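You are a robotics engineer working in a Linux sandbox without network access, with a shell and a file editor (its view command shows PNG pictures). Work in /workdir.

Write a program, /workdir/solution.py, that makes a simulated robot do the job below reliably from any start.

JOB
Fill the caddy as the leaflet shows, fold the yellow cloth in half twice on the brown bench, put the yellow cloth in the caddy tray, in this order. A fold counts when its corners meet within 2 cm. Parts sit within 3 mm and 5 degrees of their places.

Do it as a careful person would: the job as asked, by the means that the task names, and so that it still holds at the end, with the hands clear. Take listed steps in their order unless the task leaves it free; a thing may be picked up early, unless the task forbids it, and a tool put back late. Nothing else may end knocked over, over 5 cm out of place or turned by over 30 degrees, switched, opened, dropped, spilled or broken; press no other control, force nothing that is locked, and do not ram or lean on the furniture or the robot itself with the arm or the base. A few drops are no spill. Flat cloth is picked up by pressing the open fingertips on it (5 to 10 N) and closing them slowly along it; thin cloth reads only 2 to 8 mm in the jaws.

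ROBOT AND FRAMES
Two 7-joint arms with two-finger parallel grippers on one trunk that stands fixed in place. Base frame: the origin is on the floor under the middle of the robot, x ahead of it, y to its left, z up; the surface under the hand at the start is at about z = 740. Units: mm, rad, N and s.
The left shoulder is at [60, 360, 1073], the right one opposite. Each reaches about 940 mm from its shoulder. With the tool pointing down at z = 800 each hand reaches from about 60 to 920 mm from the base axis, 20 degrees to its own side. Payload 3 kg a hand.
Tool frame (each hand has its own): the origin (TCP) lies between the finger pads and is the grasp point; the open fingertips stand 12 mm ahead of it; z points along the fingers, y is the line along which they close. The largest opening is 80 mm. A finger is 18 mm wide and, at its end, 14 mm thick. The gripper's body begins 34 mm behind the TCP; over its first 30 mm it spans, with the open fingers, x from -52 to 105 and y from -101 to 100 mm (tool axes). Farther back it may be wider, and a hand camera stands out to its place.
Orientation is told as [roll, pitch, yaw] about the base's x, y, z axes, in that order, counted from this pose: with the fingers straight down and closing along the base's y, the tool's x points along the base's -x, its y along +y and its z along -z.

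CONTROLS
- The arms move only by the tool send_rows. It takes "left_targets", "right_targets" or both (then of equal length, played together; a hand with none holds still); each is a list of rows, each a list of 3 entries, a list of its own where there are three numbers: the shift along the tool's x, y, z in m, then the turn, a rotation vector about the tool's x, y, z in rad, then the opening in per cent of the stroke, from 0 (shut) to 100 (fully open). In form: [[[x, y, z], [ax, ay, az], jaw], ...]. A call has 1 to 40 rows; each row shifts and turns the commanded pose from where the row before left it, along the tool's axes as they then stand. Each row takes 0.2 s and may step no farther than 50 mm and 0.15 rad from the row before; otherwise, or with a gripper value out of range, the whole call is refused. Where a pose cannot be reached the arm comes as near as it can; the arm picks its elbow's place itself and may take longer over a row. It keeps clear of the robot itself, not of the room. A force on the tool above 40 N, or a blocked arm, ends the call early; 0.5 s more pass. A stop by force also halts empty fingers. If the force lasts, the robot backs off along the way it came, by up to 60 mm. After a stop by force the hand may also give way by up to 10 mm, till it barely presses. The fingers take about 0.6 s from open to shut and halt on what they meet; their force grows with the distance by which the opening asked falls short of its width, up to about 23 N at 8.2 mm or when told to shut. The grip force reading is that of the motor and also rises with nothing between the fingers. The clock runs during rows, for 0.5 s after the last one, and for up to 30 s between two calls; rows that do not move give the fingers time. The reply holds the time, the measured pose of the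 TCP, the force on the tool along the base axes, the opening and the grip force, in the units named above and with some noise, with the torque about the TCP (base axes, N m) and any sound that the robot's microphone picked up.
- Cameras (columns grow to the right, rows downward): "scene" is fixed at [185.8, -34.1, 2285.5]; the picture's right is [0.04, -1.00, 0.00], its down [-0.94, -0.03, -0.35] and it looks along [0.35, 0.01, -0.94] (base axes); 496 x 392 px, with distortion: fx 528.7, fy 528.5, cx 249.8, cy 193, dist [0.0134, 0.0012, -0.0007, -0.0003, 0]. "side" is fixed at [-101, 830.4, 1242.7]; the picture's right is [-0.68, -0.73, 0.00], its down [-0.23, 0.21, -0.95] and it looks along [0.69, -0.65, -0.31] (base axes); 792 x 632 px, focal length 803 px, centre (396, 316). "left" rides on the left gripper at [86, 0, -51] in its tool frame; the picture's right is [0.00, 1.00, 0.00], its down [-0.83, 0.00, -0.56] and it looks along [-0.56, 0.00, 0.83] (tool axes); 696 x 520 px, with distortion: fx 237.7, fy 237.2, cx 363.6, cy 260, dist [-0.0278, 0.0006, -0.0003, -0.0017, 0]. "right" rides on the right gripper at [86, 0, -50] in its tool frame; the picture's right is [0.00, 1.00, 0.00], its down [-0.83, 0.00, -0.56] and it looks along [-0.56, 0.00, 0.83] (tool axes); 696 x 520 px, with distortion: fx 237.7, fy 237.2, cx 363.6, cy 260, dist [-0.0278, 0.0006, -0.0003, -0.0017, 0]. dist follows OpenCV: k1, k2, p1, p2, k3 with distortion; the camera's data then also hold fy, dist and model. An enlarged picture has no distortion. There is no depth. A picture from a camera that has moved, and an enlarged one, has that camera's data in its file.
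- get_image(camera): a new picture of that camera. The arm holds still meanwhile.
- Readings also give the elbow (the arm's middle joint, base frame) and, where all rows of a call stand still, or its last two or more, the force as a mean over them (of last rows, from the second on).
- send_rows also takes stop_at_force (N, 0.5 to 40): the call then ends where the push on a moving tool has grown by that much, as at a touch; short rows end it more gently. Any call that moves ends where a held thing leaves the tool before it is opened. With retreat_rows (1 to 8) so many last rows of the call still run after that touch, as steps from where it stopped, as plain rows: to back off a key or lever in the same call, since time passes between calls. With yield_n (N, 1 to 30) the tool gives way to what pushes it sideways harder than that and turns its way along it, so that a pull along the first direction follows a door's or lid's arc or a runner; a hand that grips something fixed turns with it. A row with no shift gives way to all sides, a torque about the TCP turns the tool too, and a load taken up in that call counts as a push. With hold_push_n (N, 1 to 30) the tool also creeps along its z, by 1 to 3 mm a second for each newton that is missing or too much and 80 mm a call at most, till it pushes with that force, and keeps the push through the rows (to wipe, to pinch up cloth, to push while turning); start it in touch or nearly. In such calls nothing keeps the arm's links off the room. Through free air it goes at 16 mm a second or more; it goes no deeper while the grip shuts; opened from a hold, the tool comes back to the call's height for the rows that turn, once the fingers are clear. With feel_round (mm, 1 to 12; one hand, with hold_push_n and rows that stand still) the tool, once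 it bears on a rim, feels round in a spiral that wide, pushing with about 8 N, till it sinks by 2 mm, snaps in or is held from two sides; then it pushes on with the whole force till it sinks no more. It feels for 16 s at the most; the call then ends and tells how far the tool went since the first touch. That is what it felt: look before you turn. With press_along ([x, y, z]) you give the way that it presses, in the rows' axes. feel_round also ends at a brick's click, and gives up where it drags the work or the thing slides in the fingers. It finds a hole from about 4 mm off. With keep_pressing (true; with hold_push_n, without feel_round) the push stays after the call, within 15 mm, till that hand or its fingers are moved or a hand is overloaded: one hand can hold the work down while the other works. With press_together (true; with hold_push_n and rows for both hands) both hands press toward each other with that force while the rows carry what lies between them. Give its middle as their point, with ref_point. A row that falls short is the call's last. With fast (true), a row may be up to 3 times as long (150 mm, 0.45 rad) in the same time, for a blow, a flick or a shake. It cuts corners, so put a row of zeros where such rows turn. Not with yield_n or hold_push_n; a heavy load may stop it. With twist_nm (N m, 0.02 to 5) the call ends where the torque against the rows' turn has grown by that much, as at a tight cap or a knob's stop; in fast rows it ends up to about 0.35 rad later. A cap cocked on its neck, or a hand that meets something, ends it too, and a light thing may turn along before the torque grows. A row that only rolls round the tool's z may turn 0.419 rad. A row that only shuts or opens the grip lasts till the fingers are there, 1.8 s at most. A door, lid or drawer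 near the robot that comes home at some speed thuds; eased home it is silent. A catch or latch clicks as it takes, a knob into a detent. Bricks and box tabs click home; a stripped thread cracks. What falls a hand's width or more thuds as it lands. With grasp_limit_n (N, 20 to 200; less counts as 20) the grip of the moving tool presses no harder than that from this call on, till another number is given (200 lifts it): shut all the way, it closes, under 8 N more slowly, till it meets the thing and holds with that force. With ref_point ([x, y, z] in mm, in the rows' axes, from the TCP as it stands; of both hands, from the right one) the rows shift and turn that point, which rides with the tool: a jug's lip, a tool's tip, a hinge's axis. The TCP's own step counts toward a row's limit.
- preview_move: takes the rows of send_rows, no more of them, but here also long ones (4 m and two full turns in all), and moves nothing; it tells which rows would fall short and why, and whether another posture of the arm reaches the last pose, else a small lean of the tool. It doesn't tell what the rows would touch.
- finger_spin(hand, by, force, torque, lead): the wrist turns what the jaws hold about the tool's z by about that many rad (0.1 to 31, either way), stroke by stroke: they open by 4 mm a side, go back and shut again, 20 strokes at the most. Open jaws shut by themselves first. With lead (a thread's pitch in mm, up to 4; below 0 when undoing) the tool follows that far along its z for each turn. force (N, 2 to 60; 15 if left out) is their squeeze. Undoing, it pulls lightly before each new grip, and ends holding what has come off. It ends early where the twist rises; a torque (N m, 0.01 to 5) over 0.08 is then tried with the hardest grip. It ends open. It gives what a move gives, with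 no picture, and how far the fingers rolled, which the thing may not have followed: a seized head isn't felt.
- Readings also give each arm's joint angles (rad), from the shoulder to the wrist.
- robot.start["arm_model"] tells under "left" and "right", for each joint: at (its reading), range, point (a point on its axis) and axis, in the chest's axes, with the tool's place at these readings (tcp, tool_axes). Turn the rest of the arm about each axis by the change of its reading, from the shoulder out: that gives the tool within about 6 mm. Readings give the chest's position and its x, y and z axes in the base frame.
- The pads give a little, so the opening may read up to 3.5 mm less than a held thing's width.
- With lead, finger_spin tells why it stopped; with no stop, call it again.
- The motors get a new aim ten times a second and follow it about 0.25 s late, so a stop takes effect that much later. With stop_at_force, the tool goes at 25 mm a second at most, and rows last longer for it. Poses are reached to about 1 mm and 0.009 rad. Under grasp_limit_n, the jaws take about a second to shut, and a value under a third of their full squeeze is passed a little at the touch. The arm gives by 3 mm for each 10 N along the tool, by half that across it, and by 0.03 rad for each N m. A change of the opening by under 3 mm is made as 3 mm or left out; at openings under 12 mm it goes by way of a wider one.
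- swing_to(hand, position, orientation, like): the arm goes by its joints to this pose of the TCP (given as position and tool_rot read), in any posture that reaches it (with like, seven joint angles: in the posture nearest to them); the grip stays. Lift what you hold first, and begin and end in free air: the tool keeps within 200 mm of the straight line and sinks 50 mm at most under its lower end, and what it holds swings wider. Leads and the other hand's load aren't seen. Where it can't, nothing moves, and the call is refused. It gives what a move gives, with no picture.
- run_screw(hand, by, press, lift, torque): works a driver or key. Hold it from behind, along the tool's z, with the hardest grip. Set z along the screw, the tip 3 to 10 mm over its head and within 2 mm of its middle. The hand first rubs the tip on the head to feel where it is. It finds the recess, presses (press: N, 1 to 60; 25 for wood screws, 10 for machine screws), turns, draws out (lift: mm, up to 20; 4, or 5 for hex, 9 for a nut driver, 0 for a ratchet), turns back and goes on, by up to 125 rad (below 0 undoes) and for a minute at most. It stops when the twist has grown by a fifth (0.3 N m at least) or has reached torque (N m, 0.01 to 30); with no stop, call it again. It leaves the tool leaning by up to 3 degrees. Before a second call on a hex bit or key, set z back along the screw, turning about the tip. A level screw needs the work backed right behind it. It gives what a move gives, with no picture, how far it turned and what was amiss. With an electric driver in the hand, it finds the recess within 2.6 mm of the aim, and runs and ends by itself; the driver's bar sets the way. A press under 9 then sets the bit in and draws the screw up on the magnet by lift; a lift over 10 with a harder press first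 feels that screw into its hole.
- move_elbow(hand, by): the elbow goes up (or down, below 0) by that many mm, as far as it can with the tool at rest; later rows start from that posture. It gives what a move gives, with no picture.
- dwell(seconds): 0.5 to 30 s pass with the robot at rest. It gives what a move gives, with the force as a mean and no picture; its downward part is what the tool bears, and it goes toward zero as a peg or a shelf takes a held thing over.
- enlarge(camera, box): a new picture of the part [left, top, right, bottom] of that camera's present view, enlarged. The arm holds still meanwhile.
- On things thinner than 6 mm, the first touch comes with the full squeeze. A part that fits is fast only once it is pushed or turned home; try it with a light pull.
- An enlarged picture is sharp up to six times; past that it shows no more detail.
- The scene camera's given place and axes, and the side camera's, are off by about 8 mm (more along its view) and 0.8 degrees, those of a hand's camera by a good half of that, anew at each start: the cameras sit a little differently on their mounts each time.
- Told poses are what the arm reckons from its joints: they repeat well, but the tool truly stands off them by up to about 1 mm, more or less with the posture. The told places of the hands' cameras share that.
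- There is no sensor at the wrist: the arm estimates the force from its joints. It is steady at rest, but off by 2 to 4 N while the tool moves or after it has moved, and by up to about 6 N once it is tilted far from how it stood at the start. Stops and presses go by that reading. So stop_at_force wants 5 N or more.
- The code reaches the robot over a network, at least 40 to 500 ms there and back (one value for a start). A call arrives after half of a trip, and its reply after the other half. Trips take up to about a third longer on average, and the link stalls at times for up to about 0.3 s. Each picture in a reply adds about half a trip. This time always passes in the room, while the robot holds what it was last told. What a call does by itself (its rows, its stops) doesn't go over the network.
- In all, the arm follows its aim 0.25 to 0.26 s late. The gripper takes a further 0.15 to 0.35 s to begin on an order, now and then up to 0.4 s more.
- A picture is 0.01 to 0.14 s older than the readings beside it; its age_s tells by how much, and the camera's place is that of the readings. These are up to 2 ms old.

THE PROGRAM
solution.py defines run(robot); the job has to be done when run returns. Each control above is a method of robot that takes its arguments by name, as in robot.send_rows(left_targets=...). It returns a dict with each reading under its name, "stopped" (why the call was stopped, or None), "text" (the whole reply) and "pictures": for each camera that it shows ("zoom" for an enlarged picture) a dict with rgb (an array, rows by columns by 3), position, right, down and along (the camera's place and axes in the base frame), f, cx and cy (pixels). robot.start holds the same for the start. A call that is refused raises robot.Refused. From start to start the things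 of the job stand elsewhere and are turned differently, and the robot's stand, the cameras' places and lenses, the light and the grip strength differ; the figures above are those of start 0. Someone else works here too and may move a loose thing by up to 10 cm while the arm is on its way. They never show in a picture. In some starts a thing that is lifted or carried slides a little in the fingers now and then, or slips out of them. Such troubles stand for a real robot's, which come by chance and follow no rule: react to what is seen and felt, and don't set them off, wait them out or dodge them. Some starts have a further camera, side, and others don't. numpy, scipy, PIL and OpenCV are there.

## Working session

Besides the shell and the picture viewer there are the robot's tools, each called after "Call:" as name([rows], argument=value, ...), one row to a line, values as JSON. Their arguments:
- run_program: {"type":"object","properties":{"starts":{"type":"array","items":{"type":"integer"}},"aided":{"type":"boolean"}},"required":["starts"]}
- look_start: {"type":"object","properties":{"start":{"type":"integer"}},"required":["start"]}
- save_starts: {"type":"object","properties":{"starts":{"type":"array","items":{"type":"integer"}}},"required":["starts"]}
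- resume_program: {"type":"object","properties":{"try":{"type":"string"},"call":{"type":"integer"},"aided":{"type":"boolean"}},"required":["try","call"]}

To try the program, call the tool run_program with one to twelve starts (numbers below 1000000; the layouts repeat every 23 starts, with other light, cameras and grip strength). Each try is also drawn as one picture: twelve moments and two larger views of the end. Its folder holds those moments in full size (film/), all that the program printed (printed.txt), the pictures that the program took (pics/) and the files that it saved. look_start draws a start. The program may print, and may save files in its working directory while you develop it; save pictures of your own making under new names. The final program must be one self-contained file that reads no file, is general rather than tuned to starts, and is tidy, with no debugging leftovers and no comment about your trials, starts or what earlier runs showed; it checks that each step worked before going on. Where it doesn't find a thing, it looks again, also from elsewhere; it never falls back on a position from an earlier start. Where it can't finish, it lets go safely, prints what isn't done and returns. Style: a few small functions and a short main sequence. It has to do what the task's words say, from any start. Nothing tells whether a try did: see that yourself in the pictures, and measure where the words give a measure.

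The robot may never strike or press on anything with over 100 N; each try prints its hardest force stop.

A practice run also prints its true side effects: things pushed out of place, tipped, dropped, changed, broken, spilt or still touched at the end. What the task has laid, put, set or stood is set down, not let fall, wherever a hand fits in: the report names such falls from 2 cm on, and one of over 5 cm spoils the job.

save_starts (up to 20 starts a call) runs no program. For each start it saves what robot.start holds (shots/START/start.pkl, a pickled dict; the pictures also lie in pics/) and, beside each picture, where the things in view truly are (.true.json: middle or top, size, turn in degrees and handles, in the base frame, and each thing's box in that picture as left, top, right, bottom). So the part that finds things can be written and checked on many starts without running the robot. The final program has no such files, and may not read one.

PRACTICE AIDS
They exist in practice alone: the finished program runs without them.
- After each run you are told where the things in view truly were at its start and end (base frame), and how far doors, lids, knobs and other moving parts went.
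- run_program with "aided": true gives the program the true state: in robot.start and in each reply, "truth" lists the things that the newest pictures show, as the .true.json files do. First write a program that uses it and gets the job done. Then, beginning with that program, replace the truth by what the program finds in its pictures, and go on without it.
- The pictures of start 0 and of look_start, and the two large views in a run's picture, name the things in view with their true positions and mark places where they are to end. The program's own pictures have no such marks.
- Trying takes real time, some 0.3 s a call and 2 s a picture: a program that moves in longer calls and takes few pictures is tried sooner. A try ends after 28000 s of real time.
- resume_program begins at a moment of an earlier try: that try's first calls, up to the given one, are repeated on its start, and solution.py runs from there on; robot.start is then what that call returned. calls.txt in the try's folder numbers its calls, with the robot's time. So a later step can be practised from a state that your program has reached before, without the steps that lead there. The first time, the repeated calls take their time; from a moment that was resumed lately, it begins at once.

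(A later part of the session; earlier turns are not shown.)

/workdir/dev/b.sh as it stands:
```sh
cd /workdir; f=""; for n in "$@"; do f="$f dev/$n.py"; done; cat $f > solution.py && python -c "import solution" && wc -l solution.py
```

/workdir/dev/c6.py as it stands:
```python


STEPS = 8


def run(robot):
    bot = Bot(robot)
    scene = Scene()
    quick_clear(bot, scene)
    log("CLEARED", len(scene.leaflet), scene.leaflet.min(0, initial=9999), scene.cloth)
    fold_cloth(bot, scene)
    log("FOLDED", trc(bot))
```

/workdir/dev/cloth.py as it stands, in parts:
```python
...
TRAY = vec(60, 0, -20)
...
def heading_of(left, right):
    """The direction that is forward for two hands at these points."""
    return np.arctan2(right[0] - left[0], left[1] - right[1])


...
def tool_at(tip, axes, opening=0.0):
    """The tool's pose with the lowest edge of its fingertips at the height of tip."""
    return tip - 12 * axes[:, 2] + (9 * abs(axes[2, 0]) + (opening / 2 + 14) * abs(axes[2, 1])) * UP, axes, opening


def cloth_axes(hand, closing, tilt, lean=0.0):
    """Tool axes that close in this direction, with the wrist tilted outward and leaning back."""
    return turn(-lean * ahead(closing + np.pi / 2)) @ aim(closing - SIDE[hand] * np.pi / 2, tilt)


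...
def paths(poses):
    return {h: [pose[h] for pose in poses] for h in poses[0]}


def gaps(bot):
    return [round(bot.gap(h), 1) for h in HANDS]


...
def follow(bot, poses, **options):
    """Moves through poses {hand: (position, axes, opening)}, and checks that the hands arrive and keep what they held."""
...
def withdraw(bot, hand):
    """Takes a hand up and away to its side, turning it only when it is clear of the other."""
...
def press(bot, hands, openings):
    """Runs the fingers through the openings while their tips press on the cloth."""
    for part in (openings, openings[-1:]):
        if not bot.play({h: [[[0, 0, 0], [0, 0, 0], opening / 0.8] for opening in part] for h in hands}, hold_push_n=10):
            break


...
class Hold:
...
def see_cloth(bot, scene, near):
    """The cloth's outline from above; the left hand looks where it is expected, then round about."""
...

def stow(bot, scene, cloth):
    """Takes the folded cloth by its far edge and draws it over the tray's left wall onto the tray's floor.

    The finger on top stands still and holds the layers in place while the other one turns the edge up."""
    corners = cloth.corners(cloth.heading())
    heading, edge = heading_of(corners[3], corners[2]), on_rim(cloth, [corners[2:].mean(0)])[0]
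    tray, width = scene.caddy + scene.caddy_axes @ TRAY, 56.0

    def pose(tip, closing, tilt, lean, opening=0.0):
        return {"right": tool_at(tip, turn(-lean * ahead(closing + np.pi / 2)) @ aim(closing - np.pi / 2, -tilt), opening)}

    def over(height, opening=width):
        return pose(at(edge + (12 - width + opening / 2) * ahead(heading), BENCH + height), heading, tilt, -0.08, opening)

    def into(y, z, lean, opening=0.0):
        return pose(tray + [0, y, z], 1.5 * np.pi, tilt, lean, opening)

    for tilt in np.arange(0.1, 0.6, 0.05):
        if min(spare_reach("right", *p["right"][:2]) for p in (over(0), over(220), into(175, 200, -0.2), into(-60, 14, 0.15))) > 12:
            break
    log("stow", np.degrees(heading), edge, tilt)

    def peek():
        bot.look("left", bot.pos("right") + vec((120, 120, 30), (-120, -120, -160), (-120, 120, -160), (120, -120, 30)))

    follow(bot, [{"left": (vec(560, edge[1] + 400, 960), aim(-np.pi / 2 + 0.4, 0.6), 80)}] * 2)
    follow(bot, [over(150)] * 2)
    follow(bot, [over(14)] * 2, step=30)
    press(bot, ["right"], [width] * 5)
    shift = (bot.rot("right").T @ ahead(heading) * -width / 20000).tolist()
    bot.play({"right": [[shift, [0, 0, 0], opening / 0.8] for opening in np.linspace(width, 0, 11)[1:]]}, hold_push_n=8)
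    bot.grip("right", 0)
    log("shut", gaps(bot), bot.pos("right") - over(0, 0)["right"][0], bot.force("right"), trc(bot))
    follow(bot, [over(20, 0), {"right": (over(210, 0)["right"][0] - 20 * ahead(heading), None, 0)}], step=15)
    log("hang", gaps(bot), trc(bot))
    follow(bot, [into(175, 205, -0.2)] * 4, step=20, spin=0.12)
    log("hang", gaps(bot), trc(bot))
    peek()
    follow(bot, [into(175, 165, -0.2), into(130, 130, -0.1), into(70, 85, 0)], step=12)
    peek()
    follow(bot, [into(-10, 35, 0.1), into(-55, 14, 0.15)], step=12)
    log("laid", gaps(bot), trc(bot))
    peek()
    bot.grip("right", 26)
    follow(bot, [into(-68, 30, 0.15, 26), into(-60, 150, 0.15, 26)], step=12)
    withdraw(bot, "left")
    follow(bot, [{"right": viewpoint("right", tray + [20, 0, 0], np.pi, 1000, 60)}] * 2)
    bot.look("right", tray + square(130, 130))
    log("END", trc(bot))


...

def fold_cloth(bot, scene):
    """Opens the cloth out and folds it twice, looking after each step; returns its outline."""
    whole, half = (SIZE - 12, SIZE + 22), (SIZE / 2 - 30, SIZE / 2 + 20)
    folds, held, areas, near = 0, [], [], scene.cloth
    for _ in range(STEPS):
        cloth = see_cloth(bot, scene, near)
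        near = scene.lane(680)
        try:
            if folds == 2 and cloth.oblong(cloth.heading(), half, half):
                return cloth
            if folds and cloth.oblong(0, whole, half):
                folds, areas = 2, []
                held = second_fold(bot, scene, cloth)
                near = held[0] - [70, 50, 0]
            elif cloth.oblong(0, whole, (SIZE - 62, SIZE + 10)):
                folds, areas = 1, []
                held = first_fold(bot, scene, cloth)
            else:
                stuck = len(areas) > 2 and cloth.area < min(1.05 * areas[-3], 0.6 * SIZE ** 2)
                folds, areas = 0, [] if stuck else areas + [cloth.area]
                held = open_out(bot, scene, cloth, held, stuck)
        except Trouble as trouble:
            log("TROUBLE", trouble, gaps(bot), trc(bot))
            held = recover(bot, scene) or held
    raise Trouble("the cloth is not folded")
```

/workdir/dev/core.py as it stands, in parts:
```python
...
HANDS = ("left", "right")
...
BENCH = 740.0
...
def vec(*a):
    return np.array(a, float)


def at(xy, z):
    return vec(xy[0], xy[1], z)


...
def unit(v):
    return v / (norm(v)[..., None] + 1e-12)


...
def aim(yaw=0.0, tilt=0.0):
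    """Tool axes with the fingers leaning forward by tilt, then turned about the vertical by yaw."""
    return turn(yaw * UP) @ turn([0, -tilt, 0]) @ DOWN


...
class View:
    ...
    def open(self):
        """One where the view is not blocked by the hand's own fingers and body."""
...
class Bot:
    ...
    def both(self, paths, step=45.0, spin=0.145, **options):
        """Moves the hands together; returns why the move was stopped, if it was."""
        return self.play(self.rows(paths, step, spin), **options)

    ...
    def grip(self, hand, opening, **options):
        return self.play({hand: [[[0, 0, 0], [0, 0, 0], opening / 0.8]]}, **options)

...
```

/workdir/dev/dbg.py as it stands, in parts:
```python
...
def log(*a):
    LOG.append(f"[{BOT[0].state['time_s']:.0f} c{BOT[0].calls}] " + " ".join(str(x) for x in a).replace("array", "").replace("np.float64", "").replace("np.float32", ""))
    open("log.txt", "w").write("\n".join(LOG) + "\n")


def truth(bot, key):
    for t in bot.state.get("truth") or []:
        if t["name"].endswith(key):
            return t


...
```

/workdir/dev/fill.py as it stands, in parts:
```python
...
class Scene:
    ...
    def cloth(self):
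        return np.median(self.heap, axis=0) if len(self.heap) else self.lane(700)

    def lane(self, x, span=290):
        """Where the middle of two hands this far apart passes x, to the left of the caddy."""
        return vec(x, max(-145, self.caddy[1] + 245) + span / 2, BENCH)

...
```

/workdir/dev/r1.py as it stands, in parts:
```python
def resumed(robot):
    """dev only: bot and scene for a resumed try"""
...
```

View /workdir/dev/m.png

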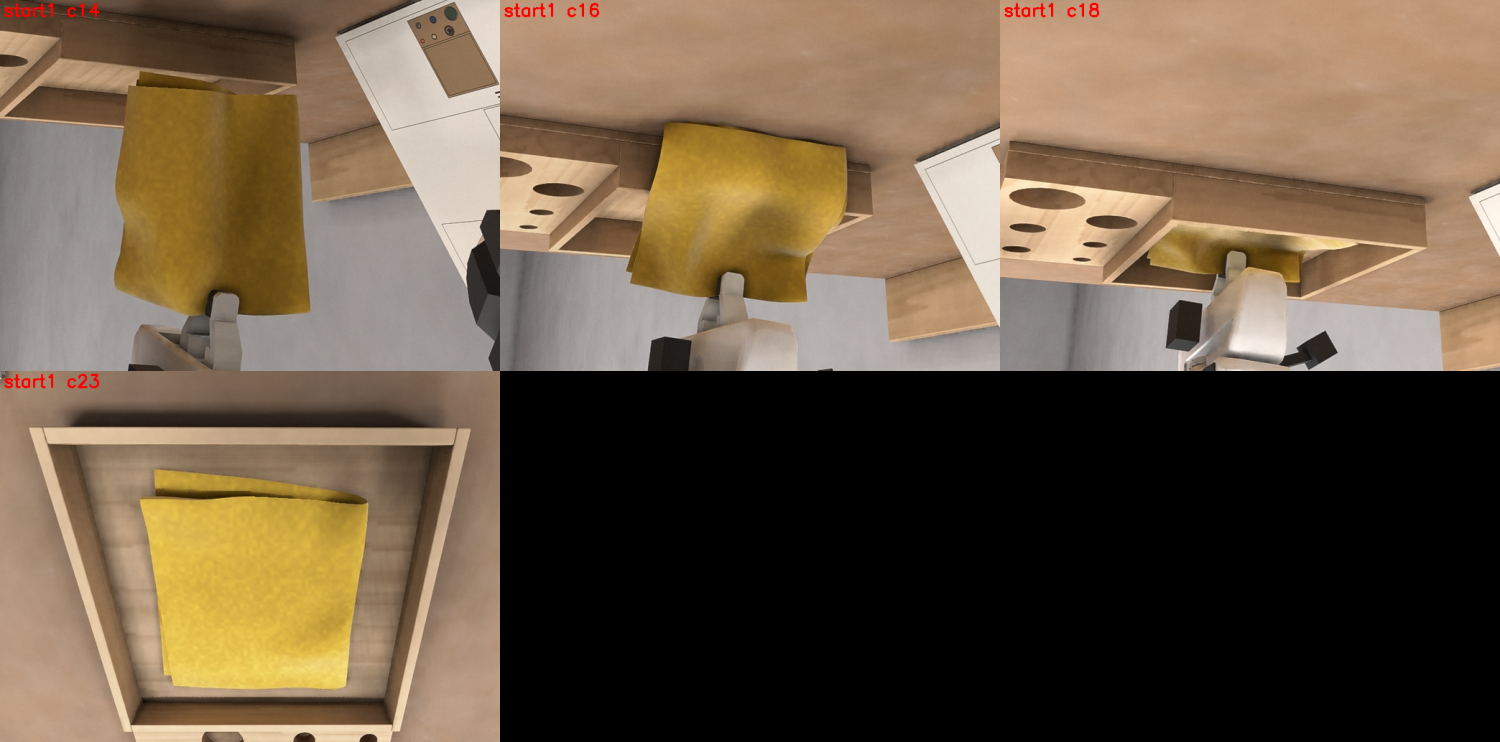

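```bash
cd /workdir; python - <<'EOF'
s=open('dev/cloth.py').read()
s=s.replace("scene.caddy_axes @ TRAY, 56.0","scene.caddy_axes @ TRAY, 68.0")
s=s.replace("[into(175, 165, -0.2), into(130, 130, -0.1), into(70, 85, 0)]","[into(175, 155, -0.2), into(130, 120, -0.1), into(70, 78, 0)]")
s=s.replace("[into(-10, 35, 0.1), into(-55, 14, 0.15)]","[into(-5, 32, 0.1), into(-45, 14, 0.15)]").replace("into(-68, 30, 0.15, 26), into(-60, 150","into(-66, 30, 0.15, 26), into(-60, 150")
s=s.replace("""    peek()
    follow(bot, [into(175, 155""","""    follow(bot, [into(175, 155""").replace("""    peek()
    follow(bot, [into(-5, 32""","""    follow(bot, [into(-5, 32""").replace("""    peek()
    bot.grip("right", 26)""","""    bot.grip("right", 26)""")
s=s.replace("""    follow(bot, [{"left": (vec(560, edge[1] + 400, 960), aim(-np.pi / 2 + 0.4, 0.6), 80)}] * 2)\n""","""    withdraw(bot, "left")\n""")
s=s.replace("""    withdraw(bot, "left")
    follow(bot, [{"right": viewpoint""","""    follow(bot, [{"right": viewpoint""")
a=s.index("    def peek"); b=s.index('    withdraw(bot, "left")',a)
s=s[:a]+s[b:]
open('dev/cloth.py','w').write(s)
s=open('dev/c6.py').read()
s=s.replace("STEPS = 8","STEPS = 10").replace("    fold_cloth(bot, scene)","    cloth = fold_cloth(bot, scene)")+"    stow(bot, scene, cloth)\n"
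open('dev/c6.py','w').write(s)
EOF
sh dev/b.sh core items fill cloth quick c6 dbg; cat dev/t6.py
```

```text
1481 solution.py
# montage of the SEEN views of runs, with the grips that followed
from t4 import *
import re
ims=[]; cols=int(sys.argv[2]) if len(sys.argv)>2 else 7
for r in sorted(glob.glob(f'/workdir/runs/{sys.argv[1]}')):
    name=os.path.basename(r); V={v['call']:v for v in load(name)}
    lines=open(r+'/log.txt').read().split('\n'); row=[]; last=None
    seen=[i for i,l in enumerate(lines) if ' SEEN ' in l]
    for i,j in zip(seen,seen[1:]+[len(lines)]):
        c=int(re.search(r' c(\d+)\]',lines[i]).group(1)); v=V[c]; t=cloth_truth(v); part='\n'.join(lines[i:j])
        if 'pinched' not in part and j!=len(lines): continue
        view=mkview(v); o=Outline(view,vec(700,view.eye[1],0))
        g=re.findall(r'AT (.*)',part); pairs=[]
        if g:
            n=[float(x) for x in re.findall(r'-?\d+\.?\d*',g[-1])]
            pairs=[(vec(*n[k:k+2],0)-33*vec(*n[k+2:k+4],0),vec(*n[k:k+2],0)+33*vec(*n[k+2:k+4],0)) for k in range(0,len(n),4)]
        p=re.search(r'pinched \[(.*?)\]',part); s=re.search(r'stretched (\d+)',part)
        im=draw(view,t,f"{name[9:]} c{c} {o.area/SIZE**2:.2f}",pairs,o)
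        cv2.putText(im,(p.group(1) if p else '')+(' s'+s.group(1) if s else '')+(' one' if 'shake' in part else '')+(' T!' if 'TROUBLE' in part else ''),(5,410),0,.85,(255,255,255),2)
        row.append(im)
    ims+=row+[0*row[0]]*(-len(row)%cols if len(sys.argv)>3 else 0)
mont(ims,'/workdir/dev/m.png',cols,1900//max(cols,7))
```

Call:
run_program(starts=[0,2,3,5,10,13,15,18], aided=true)

```text
start 0: the program ran to its end; ended at 492 s after 202 calls; force stops 0; side effects: ck oil on the floor; ck brush on the floor; ck pen on the floor; ck filler on the floor; picture: runs/030_start0/film.png
truly, at the start (base frame, mm): door oil bottle middle [622.0, 206.0, 790.0], turned 21.0 degrees; round wax brush middle [636.0, 292.0, 800.0], turned -100.0 degrees; touch-up pen middle [712.0, 299.0, 796.0], turned -69.0 degrees; small wax tin middle [884.0, 330.0, 761.0], turned 20.0 degrees; filler stick middle [683.0, 347.0, 779.0], turned 173.0 degrees; lock graphite puffer middle [798.0, 406.0, 788.0], turned -1.0 degrees; yellow cloth middle [791.0, 4.0, 765.0], its own corners [[752.0, -11.0, 741.0], [830.0, -107.0, 746.0], [752.0, -44.0, 779.0], [753.0, 143.0, 741.0]], 20% lying open; brown bench top [871.0, 0.0, 740.0], turned -90.0 degrees; caddy tray top [790.0, -320.0, 748.0], turned -90.0 degrees; plywood caddy middle [730.0, -320.0, 762.0], turned -90.0 degrees
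truly, at the end (base frame, mm): door oil bottle middle [187.0, 570.0, 20.0], turned -111.0 degrees; round wax brush middle [485.0, 544.0, 11.0], turned -91.0 degrees; touch-up pen middle [153.0, 1408.0, 8.0], turned -48.0 degrees; small wax tin middle [894.0, 326.0, 761.0], turned 36.0 degrees; filler stick middle [467.0, 759.0, 14.0], turned -173.0 degrees; lock graphite puffer middle [800.0, 409.0, 788.0], turned -4.0 degrees; yellow cloth middle [731.0, 49.0, 747.0], its own corners [[787.0, -67.0, 760.0], [793.0, -89.0, 742.0], [557.0, 73.0, 741.0], [801.0, 214.0, 745.0]], 54% lying open; brown bench top [871.0, 0.0, 740.0], turned -90.0 degrees; caddy tray top [790.0, -320.0, 748.0], turned -90.0 degrees; leaflet middle [1090.0, 24.0, 873.0], turned -81.0 degrees; plywood caddy middle [730.0, -320.0, 762.0], turned -90.0 degrees
is not folded")
<run_path>.Trouble: the cloth is not folded

start 2: the program ran to its end; ended at 452 s after 196 calls; force stops 0; side effects: ck oil on the floor; ck brush on the floor; ck pen on the floor; ck wax on the floor; ck filler on the floor; ck graphite on the floor; picture: runs/030_start2/film.png
truly, at the start (base frame, mm): door oil bottle middle [534.0, 279.0, 790.0], turned 48.0 degrees; round wax brush middle [727.0, 312.0, 800.0], turned -78.0 degrees; touch-up pen middle [812.0, 197.0, 796.0], turned -81.0 degrees; small wax tin middle [662.0, 412.0, 761.0], turned -42.0 degrees; filler stick middle [637.0, 186.0, 779.0], turned 105.0 degrees; lock graphite puffer middle [586.0, 180.0, 788.0], turned -64.0 degrees; yellow cloth middle [802.0, -29.0, 761.0], its own corners [[760.0, -23.0, 741.0], [789.0, -143.0, 741.0], [790.0, -53.0, 796.0], [819.0, 107.0, 741.0]], 22% lying open; brown bench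 top [871.0, -50.0, 740.0], turned -90.0 degrees; caddy tray top [790.0, -370.0, 748.0], turned -90.0 degrees; plywood caddy middle [730.0, -370.0, 762.0], turned -90.0 degrees
truly, at the end (base frame, mm): door oil bottle middle [205.0, 623.0, 20.0], turned 80.0 degrees; round wax brush middle [495.0, 652.0, 11.0], turned 100.0 degrees; touch-up pen middle [-405.0, -701.0, 8.0], turned -150.0 degrees; small wax tin middle [376.0, 559.0, 21.0], turned -47.0 degrees; filler stick middle [125.0, 460.0, 14.0], turned 105.0 degrees; lock graphite puffer middle [196.0, 567.0, 12.0], turned -92.0 degrees; yellow cloth middle [683.0, 12.0, 742.0], its own corners [[529.0, -126.0, 742.0], [761.0, -134.0, 743.0], [792.0, 68.0, 776.0], [536.0, 71.0, 741.0]], 71% lying open; brown bench top [871.0, -50.0, 740.0], turned -90.0 degrees; caddy tray top [790.0, -370.0, 748.0], turned -90.0 degrees; leaflet middle [1048.0, -176.0, 873.0], turned -92.0 degrees; plywood caddy middle [730.0, -370.0, 762.0], turned -90.0 degrees
is not folded")
<run_path>.Trouble: the cloth is not folded

start 3: the program ran to its end; ended at 500 s after 212 calls; force stops 0; side effects: ck oil on the floor; ck brush on the floor; ck pen on the floor; ck wax on the floor; ck filler on the floor; ck graphite on the floor; picture: runs/030_start3/film.png
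truly, at the start (base frame, mm): door oil bottle middle [695.0, 53.0, 790.0], turned -146.0 degrees; round wax brush middle [807.0, 117.0, 800.0], turned -95.0 degrees; touch-up pen middle [716.0, 190.0, 796.0], turned -69.0 degrees; small wax tin middle [614.0, 143.0, 761.0], turned -130.0 degrees; filler stick middle [587.0, 46.0, 779.0], turned 30.0 degrees; lock graphite puffer middle [621.0, 292.0, 788.0], turned -128.0 degrees; yellow cloth middle [761.0, -119.0, 761.0], its own corners [[713.0, -96.0, 741.0], [705.0, -219.0, 743.0], [727.0, -140.0, 796.0], [818.0, 14.0, 741.0]], 23% lying open; brown bench top [871.0, -150.0, 740.0], turned -90.0 degrees; caddy tray top [790.0, -470.0, 748.0], turned -90.0 degrees; plywood caddy middle [730.0, -470.0, 762.0], turned -90.0 degrees
truly, at the end (base frame, mm): door oil bottle middle [179.0, 602.0, 20.0], turned -107.0 degrees; round wax brush middle [623.0, 555.0, 11.0], turned 123.0 degrees; touch-up pen middle [401.0, 1043.0, 8.0], turned -76.0 degrees; small wax tin middle [469.0, 833.0, 27.0], turned 117.0 degrees; filler stick middle [257.0, 509.0, 14.0], turned 78.0 degrees; lock graphite puffer middle [197.0, 479.0, 12.0], turned 103.0 degrees; yellow cloth middle [764.0, 27.0, 749.0], its own corners [[774.0, -167.0, 754.0], [589.0, 8.0, 744.0], [894.0, 73.0, 750.0], [780.0, 144.0, 762.0]], 45% lying open; brown bench top [871.0, -150.0, 740.0], turned -90.0 degrees; caddy tray top [790.0, -470.0, 748.0], turned -90.0 degrees; leaflet middle [1052.0, -273.0, 873.0], turned -96.0 degrees; plywood caddy middle [730.0, -470.0, 762.0], turned -90.0 degrees
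is not folded")
<run_path>.Trouble: the cloth is not folded

start 5: the program ran to its end; ended at 498 s after 204 calls; force stops 0; side effects: ck oil on the floor; ck brush on the floor; ck pen on the floor; ck wax on the floor; ck filler on the floor; ck graphite on the floor; picture: runs/030_start5/film.png
truly, at the start (base frame, mm): door oil bottle middle [827.0, 321.0, 790.0], turned 24.0 degrees; round wax brush middle [752.0, 148.0, 800.0], turned -89.0 degrees; touch-up pen middle [706.0, 103.0, 796.0], turned -119.0 degrees; small wax tin middle [887.0, 171.0, 761.0], turned 95.0 degrees; filler stick middle [674.0, -3.0, 779.0], turned 170.0 degrees; lock graphite puffer middle [660.0, 357.0, 788.0], turned -116.0 degrees; yellow cloth middle [824.0, -110.0, 764.0], its own corners [[766.0, -104.0, 743.0], [788.0, -232.0, 741.0], [801.0, -138.0, 808.0], [848.0, 10.0, 741.0]], 21% lying open; brown bench top [871.0, -150.0, 740.0], turned -90.0 degrees; caddy tray top [790.0, -470.0, 748.0], turned -90.0 degrees; plywood caddy middle [730.0, -470.0, 762.0], turned -90.0 degrees
truly, at the end (base frame, mm): door oil bottle middle [206.0, 481.0, 20.0], turned -85.0 degrees; round wax brush middle [484.0, 524.0, 11.0], turned 83.0 degrees; touch-up pen middle [482.0, 551.0, 8.0], turned -95.0 degrees; small wax tin middle [8.0, 1767.0, 27.0], turned 77.0 degrees; filler stick middle [-327.0, 419.0, 14.0], turned 35.0 degrees; lock graphite puffer middle [103.0, 511.0, 12.0], turned 97.0 degrees; yellow cloth middle [657.0, -46.0, 743.0], its own corners [[690.0, 11.0, 741.0], [493.0, 47.0, 702.0], [543.0, -209.0, 741.0], [846.0, -139.0, 741.0]], 81% lying open; brown bench top [871.0, -150.0, 740.0], turned -90.0 degrees; caddy tray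 top [790.0, -470.0, 748.0], turned -90.0 degrees; leaflet middle [1071.0, -112.0, 873.0], turned -81.0 degrees; plywood caddy middle [730.0, -470.0, 762.0], turned -90.0 degrees
is not folded")
<run_path>.Trouble: the cloth is not folded

start 10: the program ran to its end; ended at 499 s after 203 calls; force stops 0; side effects: ck oil on the floor; ck brush on the floor; ck pen on the floor; ck wax on the floor; ck filler on the floor; ck graphite on the floor; picture: runs/030_start10/film.png
truly, at the start (base frame, mm): door oil bottle middle [860.0, 296.0, 790.0], turned -79.0 degrees; round wax brush middle [828.0, 482.0, 800.0], turned -83.0 degrees; touch-up pen middle [699.0, 321.0, 796.0], turned -125.0 degrees; small wax tin middle [603.0, 159.0, 761.0], turned 138.0 degrees; filler stick middle [566.0, 338.0, 779.0], turned 38.0 degrees; lock graphite puffer middle [587.0, 279.0, 788.0], turned -166.0 degrees; yellow cloth middle [806.0, 116.0, 770.0], its own corners [[770.0, 97.0, 741.0], [803.0, 0.0, 741.0], [756.0, 78.0, 783.0], [797.0, 247.0, 741.0]], 19% lying open; brown bench top [871.0, 50.0, 740.0], turned -90.0 degrees; caddy tray top [790.0, -270.0, 748.0], turned -90.0 degrees; plywood caddy middle [730.0, -270.0, 762.0], turned -90.0 degrees
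truly, at the end (base frame, mm): door oil bottle middle [226.0, 504.0, 20.0], turned -76.0 degrees; round wax brush middle [430.0, 1093.0, 11.0], turned -68.0 degrees; touch-up pen middle [823.0, 624.0, 8.0], turned 114.0 degrees; small wax tin middle [499.0, 434.0, 21.0], turned 144.0 degrees; filler stick middle [1203.0, 343.0, 14.0], turned 72.0 degrees; lock graphite puffer middle [104.0, -71.0, 12.0], turned -112.0 degrees; yellow cloth middle [772.0, 120.0, 748.0], its own corners [[733.0, 280.0, 743.0], [793.0, 22.0, 743.0], [807.0, 47.0, 741.0], [693.0, 252.0, 741.0]], 32% lying open; brown bench top [871.0, 50.0, 740.0], turned -90.0 degrees; leaflet middle [1086.0, -115.0, 873.0], turned -96.0 degrees; plywood caddy middle [730.0, -270.0, 762.0], turned -90.0 degrees
is not folded")
<run_path>.Trouble: the cloth is not folded

start 13: the program ran to its end; ended at 361 s after 152 calls; force stops 0; side effects: ck oil on the floor; ck brush on the floor; ck pen on the floor; ck wax on the floor; ck filler on the floor; ck graphite on the floor; picture: runs/030_start13/film.png
truly, at the start (base frame, mm): door oil bottle middle [816.0, 440.0, 790.0], turned 172.0 degrees; round wax brush middle [861.0, 506.0, 800.0], turned -51.0 degrees; touch-up pen middle [744.0, 389.0, 796.0], turned -126.0 degrees; small wax tin middle [565.0, 453.0, 761.0], turned -119.0 degrees; filler stick middle [720.0, 521.0, 779.0], turned 25.0 degrees; lock graphite puffer middle [674.0, 582.0, 788.0], turned -133.0 degrees; yellow cloth middle [723.0, 199.0, 766.0], its own corners [[676.0, 191.0, 747.0], [703.0, 75.0, 741.0], [670.0, 160.0, 741.0], [735.0, 333.0, 741.0]], 18% lying open; brown bench top [871.0, 150.0, 740.0], turned -90.0 degrees; caddy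 tray top [790.0, -170.0, 748.0], turned -90.0 degrees; plywood caddy middle [730.0, -170.0, 762.0], turned -90.0 degrees
truly, at the end (base frame, mm): door oil bottle middle [189.0, 602.0, 20.0], turned -95.0 degrees; round wax brush middle [494.0, 580.0, 11.0], turned -88.0 degrees; touch-up pen middle [-168.0, -109.0, 8.0], turned -158.0 degrees; small wax tin middle [378.0, 560.0, 21.0], turned -129.0 degrees; filler stick middle [190.0, 493.0, 14.0], turned 103.0 degrees; lock graphite puffer middle [1232.0, -115.0, 12.0], turned 168.0 degrees; yellow cloth middle [786.0, -165.0, 755.0], its own corners [[712.0, -88.0, 749.0], [729.0, -78.0, 750.0], [731.0, -74.0, 750.0], [723.0, -98.0, 756.0]], 25% lying open; brown bench top [871.0, 150.0, 740.0], turned -90.0 degrees; caddy tray top [791.0, -173.0, 748.0], turned -90.0 degrees; plywood caddy middle [731.0, -172.0, 762.0], turned -90.0 degrees; leaflet middle [1096.0, 17.0, 873.0], turned -87.0 degrees

start 15: the program ran to its end; ended at 464 s after 191 calls; force stops 0; side effects: ck oil on the floor; ck brush on the floor; ck pen on the floor; ck filler on the floor; ck graphite on the floor; picture: runs/030_start15/film.png
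truly, at the start (base frame, mm): door oil bottle middle [752.0, 535.0, 790.0], turned -33.0 degrees; round wax brush middle [702.0, 457.0, 800.0], turned -58.0 degrees; touch-up pen middle [833.0, 324.0, 796.0], turned -97.0 degrees; small wax tin middle [835.0, 400.0, 761.0], turned -174.0 degrees; filler stick middle [702.0, 299.0, 779.0], turned 119.0 degrees; lock graphite puffer middle [603.0, 421.0, 788.0], turned -23.0 degrees; yellow cloth middle [792.0, 101.0, 762.0], its own corners [[739.0, 95.0, 747.0], [760.0, -27.0, 741.0], [739.0, 74.0, 778.0], [770.0, 214.0, 741.0]], 22% lying open; brown bench top [871.0, 50.0, 740.0], turned -90.0 degrees; caddy tray top [790.0, -270.0, 748.0], turned -90.0 degrees; plywood caddy middle [730.0, -270.0, 762.0], turned -90.0 degrees
truly, at the end (base frame, mm): door oil bottle middle [226.0, 467.0, 20.0], turned -67.0 degrees; round wax brush middle [540.0, 581.0, 11.0], turned -82.0 degrees; touch-up pen middle [481.0, 550.0, 8.0], turned -95.0 degrees; small wax tin middle [868.0, 369.0, 761.0], turned -169.0 degrees; filler stick middle [584.0, 362.0, 14.0], turned 44.0 degrees; lock graphite puffer middle [94.0, 524.0, 12.0], turned -84.0 degrees; yellow cloth middle [721.0, 177.0, 742.0], its own corners [[757.0, -44.0, 743.0], [614.0, 161.0, 742.0], [790.0, 399.0, 741.0], [559.0, 193.0, 750.0]], 59% lying open; brown bench top [871.0, 50.0, 740.0], turned -90.0 degrees; caddy tray top [790.0, -270.0, 748.0], turned -90.0 degrees; leaflet middle [1037.0, 115.0, 873.0], turned -88.0 degrees; plywood caddy middle [730.0, -270.0, 762.0], turned -90.0 degrees
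is not folded")
<run_path>.Trouble: the cloth is not folded

start 18: the program ran to its end; ended at 395 s after 151 calls; force stops 0; side effects: ck oil on the floor; ck brush on the floor; ck pen on the floor; ck wax on the floor; ck filler on the floor; ck graphite on the floor; picture: runs/030_start18/film.png
truly, at the start (base frame, mm): door oil bottle middle [765.0, 155.0, 790.0], turned -111.0 degrees; round wax brush middle [778.0, 39.0, 800.0], turned -121.0 degrees; touch-up pen middle [684.0, -129.0, 796.0], turned -83.0 degrees; small wax tin middle [774.0, -84.0, 761.0], turned -4.0 degrees; filler stick middle [615.0, -69.0, 779.0], turned 54.0 degrees; lock graphite puffer middle [854.0, 17.0, 788.0], turned 108.0 degrees; yellow cloth middle [747.0, -298.0, 766.0], its own corners [[696.0, -299.0, 743.0], [745.0, -418.0, 741.0], [705.0, -345.0, 800.0], [769.0, -152.0, 741.0]], 20% lying open; brown bench top [871.0, -350.0, 740.0], turned -90.0 degrees; caddy tray top [790.0, -670.0, 748.0], turned -90.0 degrees; plywood caddy middle [730.0, -670.0, 762.0], turned -90.0 degrees
truly, at the end (base frame, mm): door oil bottle middle [200.0, 517.0, 20.0], turned -78.0 degrees; round wax brush middle [513.0, 650.0, 11.0], turned -54.0 degrees; touch-up pen middle [1160.0, 1658.0, 8.0], turned 73.0 degrees; small wax tin middle [129.0, 235.0, 27.0], turned -108.0 degrees; filler stick middle [183.0, 651.0, 14.0], turned 67.0 degrees; lock graphite puffer middle [678.0, 513.0, 12.0], turned -91.0 degrees; yellow cloth middle [796.0, -667.0, 755.0], its own corners [[727.0, -581.0, 749.0], [755.0, -576.0, 755.0], [689.0, -639.0, 749.0], [763.0, -581.0, 749.0]], 27% lying open; brown bench top [871.0, -350.0, 740.0], turned -90.0 degrees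; caddy tray top [790.0, -670.0, 748.0], turned -90.0 degrees; plywood caddy middle [730.0, -670.0, 762.0], turned -90.0 degrees
```

```bash
cd /workdir; cd dev; python t6.py '030_*' 10 rows; cd ..; grep -h "TROUBLE" runs/030_*/log.txt | cut -d']' -f2 | cut -c1-45 | sort | uniq -c; grep -h real runs/030_*/log.txt
```

```text
      1  TROUBLE a hand did not get there: None [2.8,
      1  TROUBLE the cloth slipped out [3.0, 0.0
      1  TROUBLE the cloth slipped out [7.2, 0.0
      1  TROUBLE the pinch did not take [51.6, 52.3
      1  TROUBLE the pinch did not take [51.7, 52.2
      1  TROUBLE the pinch did not take [51.8, 51.4
      1  TROUBLE the pinch did not take [51.8, 52.1
      1  TROUBLE the pinch did not take [51.9, 52.3
      1  TROUBLE the pinch did not take [52.1, 52.1
      1  TROUBLE the pinch did not take [52.2, 52.5
      1  TROUBLE the pinch did not take [52.3, 51.9
      1  TROUBLE the pinch did not take [52.3, 52.3
      1  TROUBLE the pinch did not take [52.5, 51.8
      1  TROUBLE the pinch did not take [52.6, 51.5
[492 c189] real 1241
[499 c193] real 1249
[360 c147] real 960
[464 c181] real 1026
[394 c145] real 993
[452 c184] real 1324
[500 c198] real 1433
[498 c190] real 1294
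```

View /workdir/dev/m.png

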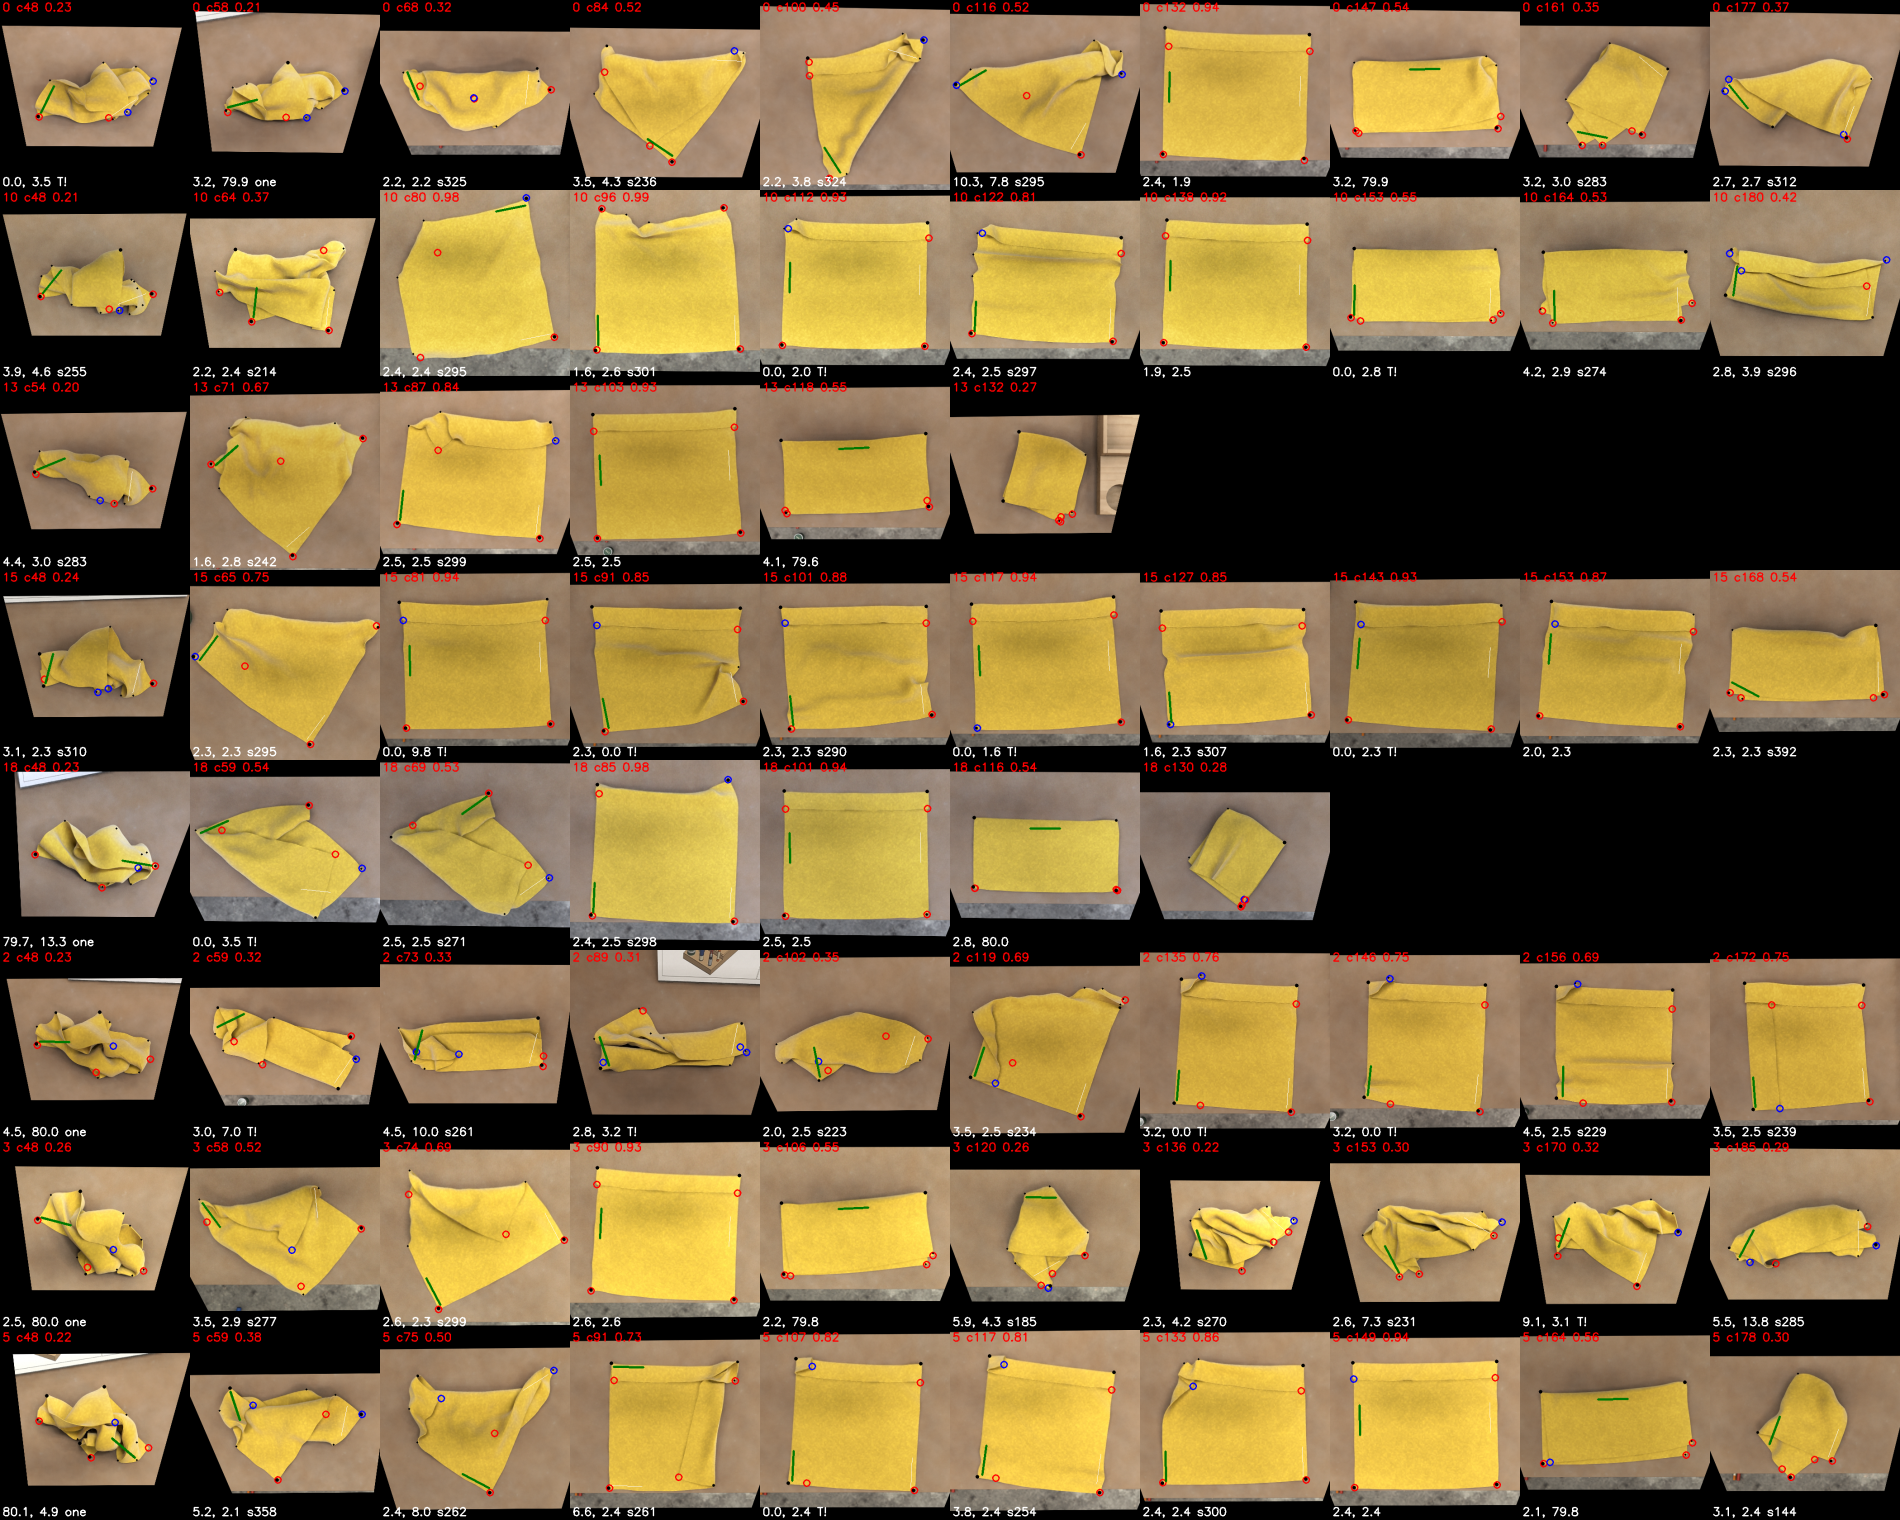

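```bash
cd /workdir; for s in 0 10 13 15 18 3 5; do echo "== $s"; awk '/SEEN 0.9[1-5]/{f=1;n=0} f&&/SEEN|oblong|shut|END|pinched/{print; n++} /stretched/{f=0} n>11{f=0}' runs/030_start$s/log.txt | grep -v pinched | sed 's/TRUE//; s/open.*//; s/, 74[0-3]\]/]/g; s/^\[[0-9]* /[/' | cut -c1-110 | tail -12; done
```

```text
== 0
[c132] SEEN 0.94 True  [[532, 223], [520, -89], [760, -100], [770, 211]] 
[c132] oblong [312.08 275.59 318.24 278.98] 1.006
[c136] shut [2.7, 2.2] [(1.4), (2.0)]
[c147] SEEN 0.54 True  [[551, 213], [588, -100], [561, -94], [555, 219]] 
[c147] oblong [313.18 144.53 308.35 151.22] 1.094
[c151] shut [4.3, 79.9] [(1.8)]
[c161] SEEN 0.35 True  [[541, -32], [550, -9], [518, 100], [518, 56]] 
[c161] oblong [164.32 154.88 140.2  201.65] 1.236
[c161] oblong [138.29 153.93 142.39 225.29] 1.302
[c161] oblong [138.29 153.93 142.39 225.29] 1.302
== 10
[c122] oblong [311.95 230.49 309.7  232.72] 1.056
[c126] shut [2.4, 2.5] [(1.2), (1.8)]
[c138] SEEN 0.93 True  [[767, 277], [757, -36], [522, -34], [532, 281]] 
[c138] oblong [315.74 272.24 310.02 271.16] 1.019
[c142] shut [6.3, 2.5] [(1.8), (2.0)]
[c153] SEEN 0.55 True  [[559, 281], [553, -33], [567, -49], [552, 260]] 
[c153] oblong [329.06 144.17 312.63 151.07] 1.087
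[c153] oblong [329.06 144.17 312.63 151.07] 1.087
[c158] shut [0.0, 2.8] [(0.9), (2.8)]
[c164] SEEN 0.53 True  [[565, 276], [544, -32], [581, -56], [538, 252]] 
[c164] oblong [283.61 152.47 313.99 158.09] 1.08
[c168] shut [7.4, 7.4] [(2.6), (2.2)]
== 13
[c103] SEEN 0.93 True  [[539, 49], [771, 65, 744], [762, 374], [526, 366]] 
[c103] oblong [316.78 271.84 314.16 272.69] 1.011
[c107] shut [6.2, 6.7] [(1.7), (2.2)]
[c118] SEEN 0.55 True  [[565, 55], [579, 60], [557, 374], [551, 369]] 
[c118] oblong [315.09 161.05 319.9  159.56] 1.014
[c122] shut [6.7, 79.6] [(2.3)]
[c132] SEEN 0.27 True  [[558, 32], [550, 37], [547, 33], [563, 7]] 
[c132] oblong [133.16 156.22 155.47 155.47] 1.129
[c138] shut [80.0, 3.5] [1.35 2.45 1.68] [ 1.4 -1.7  7.3]  [[548, 28], [538, 33], [535, 27], [558, 8, 744]] 
[c147] END  [[712, -88, 749], [729, -78, 750], [731, -74, 750], [723, -98, 756]] 
== 15
[c127] oblong [312.45 233.64 315.87 251.5 ] 1.043
[c131] shut [1.6, 2.3] [(1.2), (2.1)]
[c143] SEEN 0.93 True  [[761, -33, 745], [526, -10], [547, 305], [752, 274, 751]] 
[c143] oblong [318.07 277.41 322.12 260.63] 1.007
[c147] shut [0.0, 2.3] [(2.1), (2.4)]
[c153] SEEN 0.87 True  [[747, -42, 745], [539, -15], [562, 297], [760, 259, 752]] 
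[c153] oblong [314.19 250.39 315.12 253.19] 1.025
[c153] oblong [314.19 250.39 315.12 253.19] 1.025
[c157] shut [2.0, 4.3] [(2.0), (2.4)]
[c168] SEEN 0.54 True  [[569, -58], [562, -34], [573, 282], [561, 257, 745]] 
[c168] oblong [341.57 154.39 315.05 140.36] 1.057
[c168] oblong [341.57 154.39 315.05 140.36] 1.057
== 18
[c101] SEEN 0.94 True  [[763, -157], [761, 156], [525, 156], [529, -156]] 
[c101] oblong [314.77 272.   316.25 274.71] 1.023
[c105] shut [2.5, 2.5] [(2.1), (2.0)]
[c116] SEEN 0.54 True  [[548, -160], [553, 156], [553, 154], [550, -157]] 
[c116] oblong [316.74 154.63 312.7  154.69] 1.045
[c120] shut [6.8, 80.0] [(2.5)]
[c130] SEEN 0.28 True  [[529, 1], [533, -1, 745], [545, -6, 746], [543, -8]] 
[c130] oblong [153.88 169.53 147.66 144.58] 1.106
[c136] shut [79.6, 6.2] [1.66 1.51 1.91] [ 1.4 -1.6  7.4]  [[518, -22], [523, -22, 744], [550, -42, 747], [534
[c145] END  [[727, -581, 749], [755, -576, 755], [689, -639, 749], [763, -581, 749]] 
== 3
[c90] SEEN 0.93 True  [[779, 163], [760, -147], [525, -139], [546, 176]] 
[c90] oblong [316.   274.54 315.88 270.4 ] 1.006
[c95] shut [2.6, 2.6] [(2.6), (2.2)]
[c106] SEEN 0.55 True  [[551, 152], [574, -162], [593, -176], [549, 138]] 
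[c106] oblong [315.87 157.8  319.61 155.13] 1.043
[c110] shut [6.8, 79.8] [(3.3)]
[c120] SEEN 0.26 True  [[517, 1, 749], [522, 18], [548, -7], [589, -79]] 
[c120] oblong [141.47 141.76 165.37 124.3 ] 1.214
[c120] oblong [145.02 163.55  63.32 164.57] 1.455
[c120] oblong [145.02 163.55  63.32 164.57] 1.455
== 5
[c149] SEEN 0.94 True  [[762, 159, 746], [766, -152], [531, -157], [525, 157, 745]] 
[c149] oblong [315.27 274.28 316.75 276.31] 1.014
[c153] shut [2.4, 2.4] [(2.0), (2.0)]
[c164] SEEN 0.56 True  [[547, 151], [567, -164], [593, -177], [551, 135, 747]] 
[c164] oblong [316.67 160.01 319.28 158.85] 1.028
[c168] shut [6.6, 79.8] [(2.5)]
[c178] SEEN 0.3 True  [[509, 60], [527, 80], [548, 8], [545, -31]] 
[c178] oblong [121.23 182.47 140.95 160.47] 1.26
[c178] oblong [113.77 169.27  76.54 208.21] 1.59
[c178] oblong [113.77 169.27  76.54 208.21] 1.59
```

```bash
cd /workdir
cat > dev/c11.py <<'EOF'


MOUNT = {'left': [-0.4671, 4.2579, -4.5575, -0.0025, 0.0033, -0.005], 'right': [2.49, -2.19, 1.07, -0.007, 0.002, 0.002]}
CADDY_Y = -170


def run(robot):
    bot, scene = resumed(robot)
    cloth = see_cloth(bot, scene, scene.lane(680))
    own = lambda: vec(*truth(bot, "cloth")["own_corners"])
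    for k, (w, off) in enumerate([(52, 0), (66, 0), (78, 0), (52, -7), (66, -7), (78, -7), (52, 7), (66, 7), (78, 7)]):
        c = own()
        near, far = c[[2, 1]], c[[3, 0]]
        way = unit((far - near) * [1, 1, 0])
        ends = near + (157 + off) * way
        heading = heading_of(*ends)
        places = ends + 22 * unit(ends[::-1] - ends)
        over = lambda z, o=w: {h: tool_at(at(p, BENCH + z), cloth_axes(h, heading, 0.15), o) for h, p in zip(HANDS, places)}
        follow(bot, [over(130)] * 2 if k == 0 else [over(20)])
        follow(bot, [over(10)] * 2, step=30)
        press(bot, HANDS, [w] * 4 + list(np.linspace(w, 0, int(w / 6.5))) + [0] * 3)
        d = own()
        moved = [((d[i] - c[i]) * way).sum(1) for i in ([2, 1], [3, 0])]
        log(w, off, gaps(bot), "near", moved[0].round(), "far", moved[1].round(), "near-far length", (2 * off - moved[0] - moved[1]).round(), [bot.state[h + "_torque"] for h in HANDS])
        press(bot, HANDS, list(np.linspace(6, w + 2, int(w / 8))) + [min(80, w + 2)] * 2)
        bot.both(paths([over(20)]))
        log("   undone", (own() - c)[:, 0])
    see_cloth(bot, scene, scene.lane(680))
EOF
sh dev/b.sh core items fill cloth r1 c11 dbg
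```

```text
1481 solution.py
```

Call:
resume_program(try="runs/013_start1", call=71, aided=true)

```text
start 1: the program ran to its end; ended at 314 s after 56 calls; force stops 0; side effects: ck oil on the floor; ck brush on the floor; ck pen on the floor; ck filler on the floor; ck graphite on the floor; picture: runs/031_start1/film.png
truly, at the start (base frame, mm): door oil bottle middle [587.0, 335.0, 790.0], turned 36.0 degrees; round wax brush middle [849.0, 415.0, 800.0], turned -83.0 degrees; touch-up pen middle [739.0, 313.0, 796.0], turned -101.0 degrees; small wax tin middle [785.0, 642.0, 761.0], turned 128.0 degrees; filler stick middle [945.0, 463.0, 779.0], turned -108.0 degrees; lock graphite puffer middle [665.0, 331.0, 788.0], turned -121.0 degrees; yellow cloth middle [746.0, 227.0, 760.0], its own corners [[691.0, 232.0, 741.0], [744.0, 120.0, 741.0], [753.0, 212.0, 796.0], [802.0, 356.0, 741.0]], 25% lying open; brown bench top [871.0, 150.0, 740.0], turned -90.0 degrees; caddy tray top [790.0, -170.0, 748.0], turned -90.0 degrees; plywood caddy middle [730.0, -170.0, 762.0], turned -90.0 degrees
truly, at the end (base frame, mm): door oil bottle middle [292.0, 572.0, 20.0], turned 84.0 degrees; round wax brush middle [481.0, 565.0, 11.0], turned -88.0 degrees; small wax tin middle [785.0, 642.0, 761.0], turned 128.0 degrees; lock graphite puffer middle [-143.0, 1057.0, 12.0], turned -58.0 degrees; yellow cloth middle [720.0, 167.0, 743.0], its own corners [[791.0, 13.0, 745.0], [563.0, 28.0, 753.0], [613.0, 337.0, 741.0], [807.0, 315.0, 742.0]], 81% lying open; brown bench top [871.0, 150.0, 740.0], turned -90.0 degrees; caddy tray top [790.0, -170.0, 748.0], turned -90.0 degrees
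```

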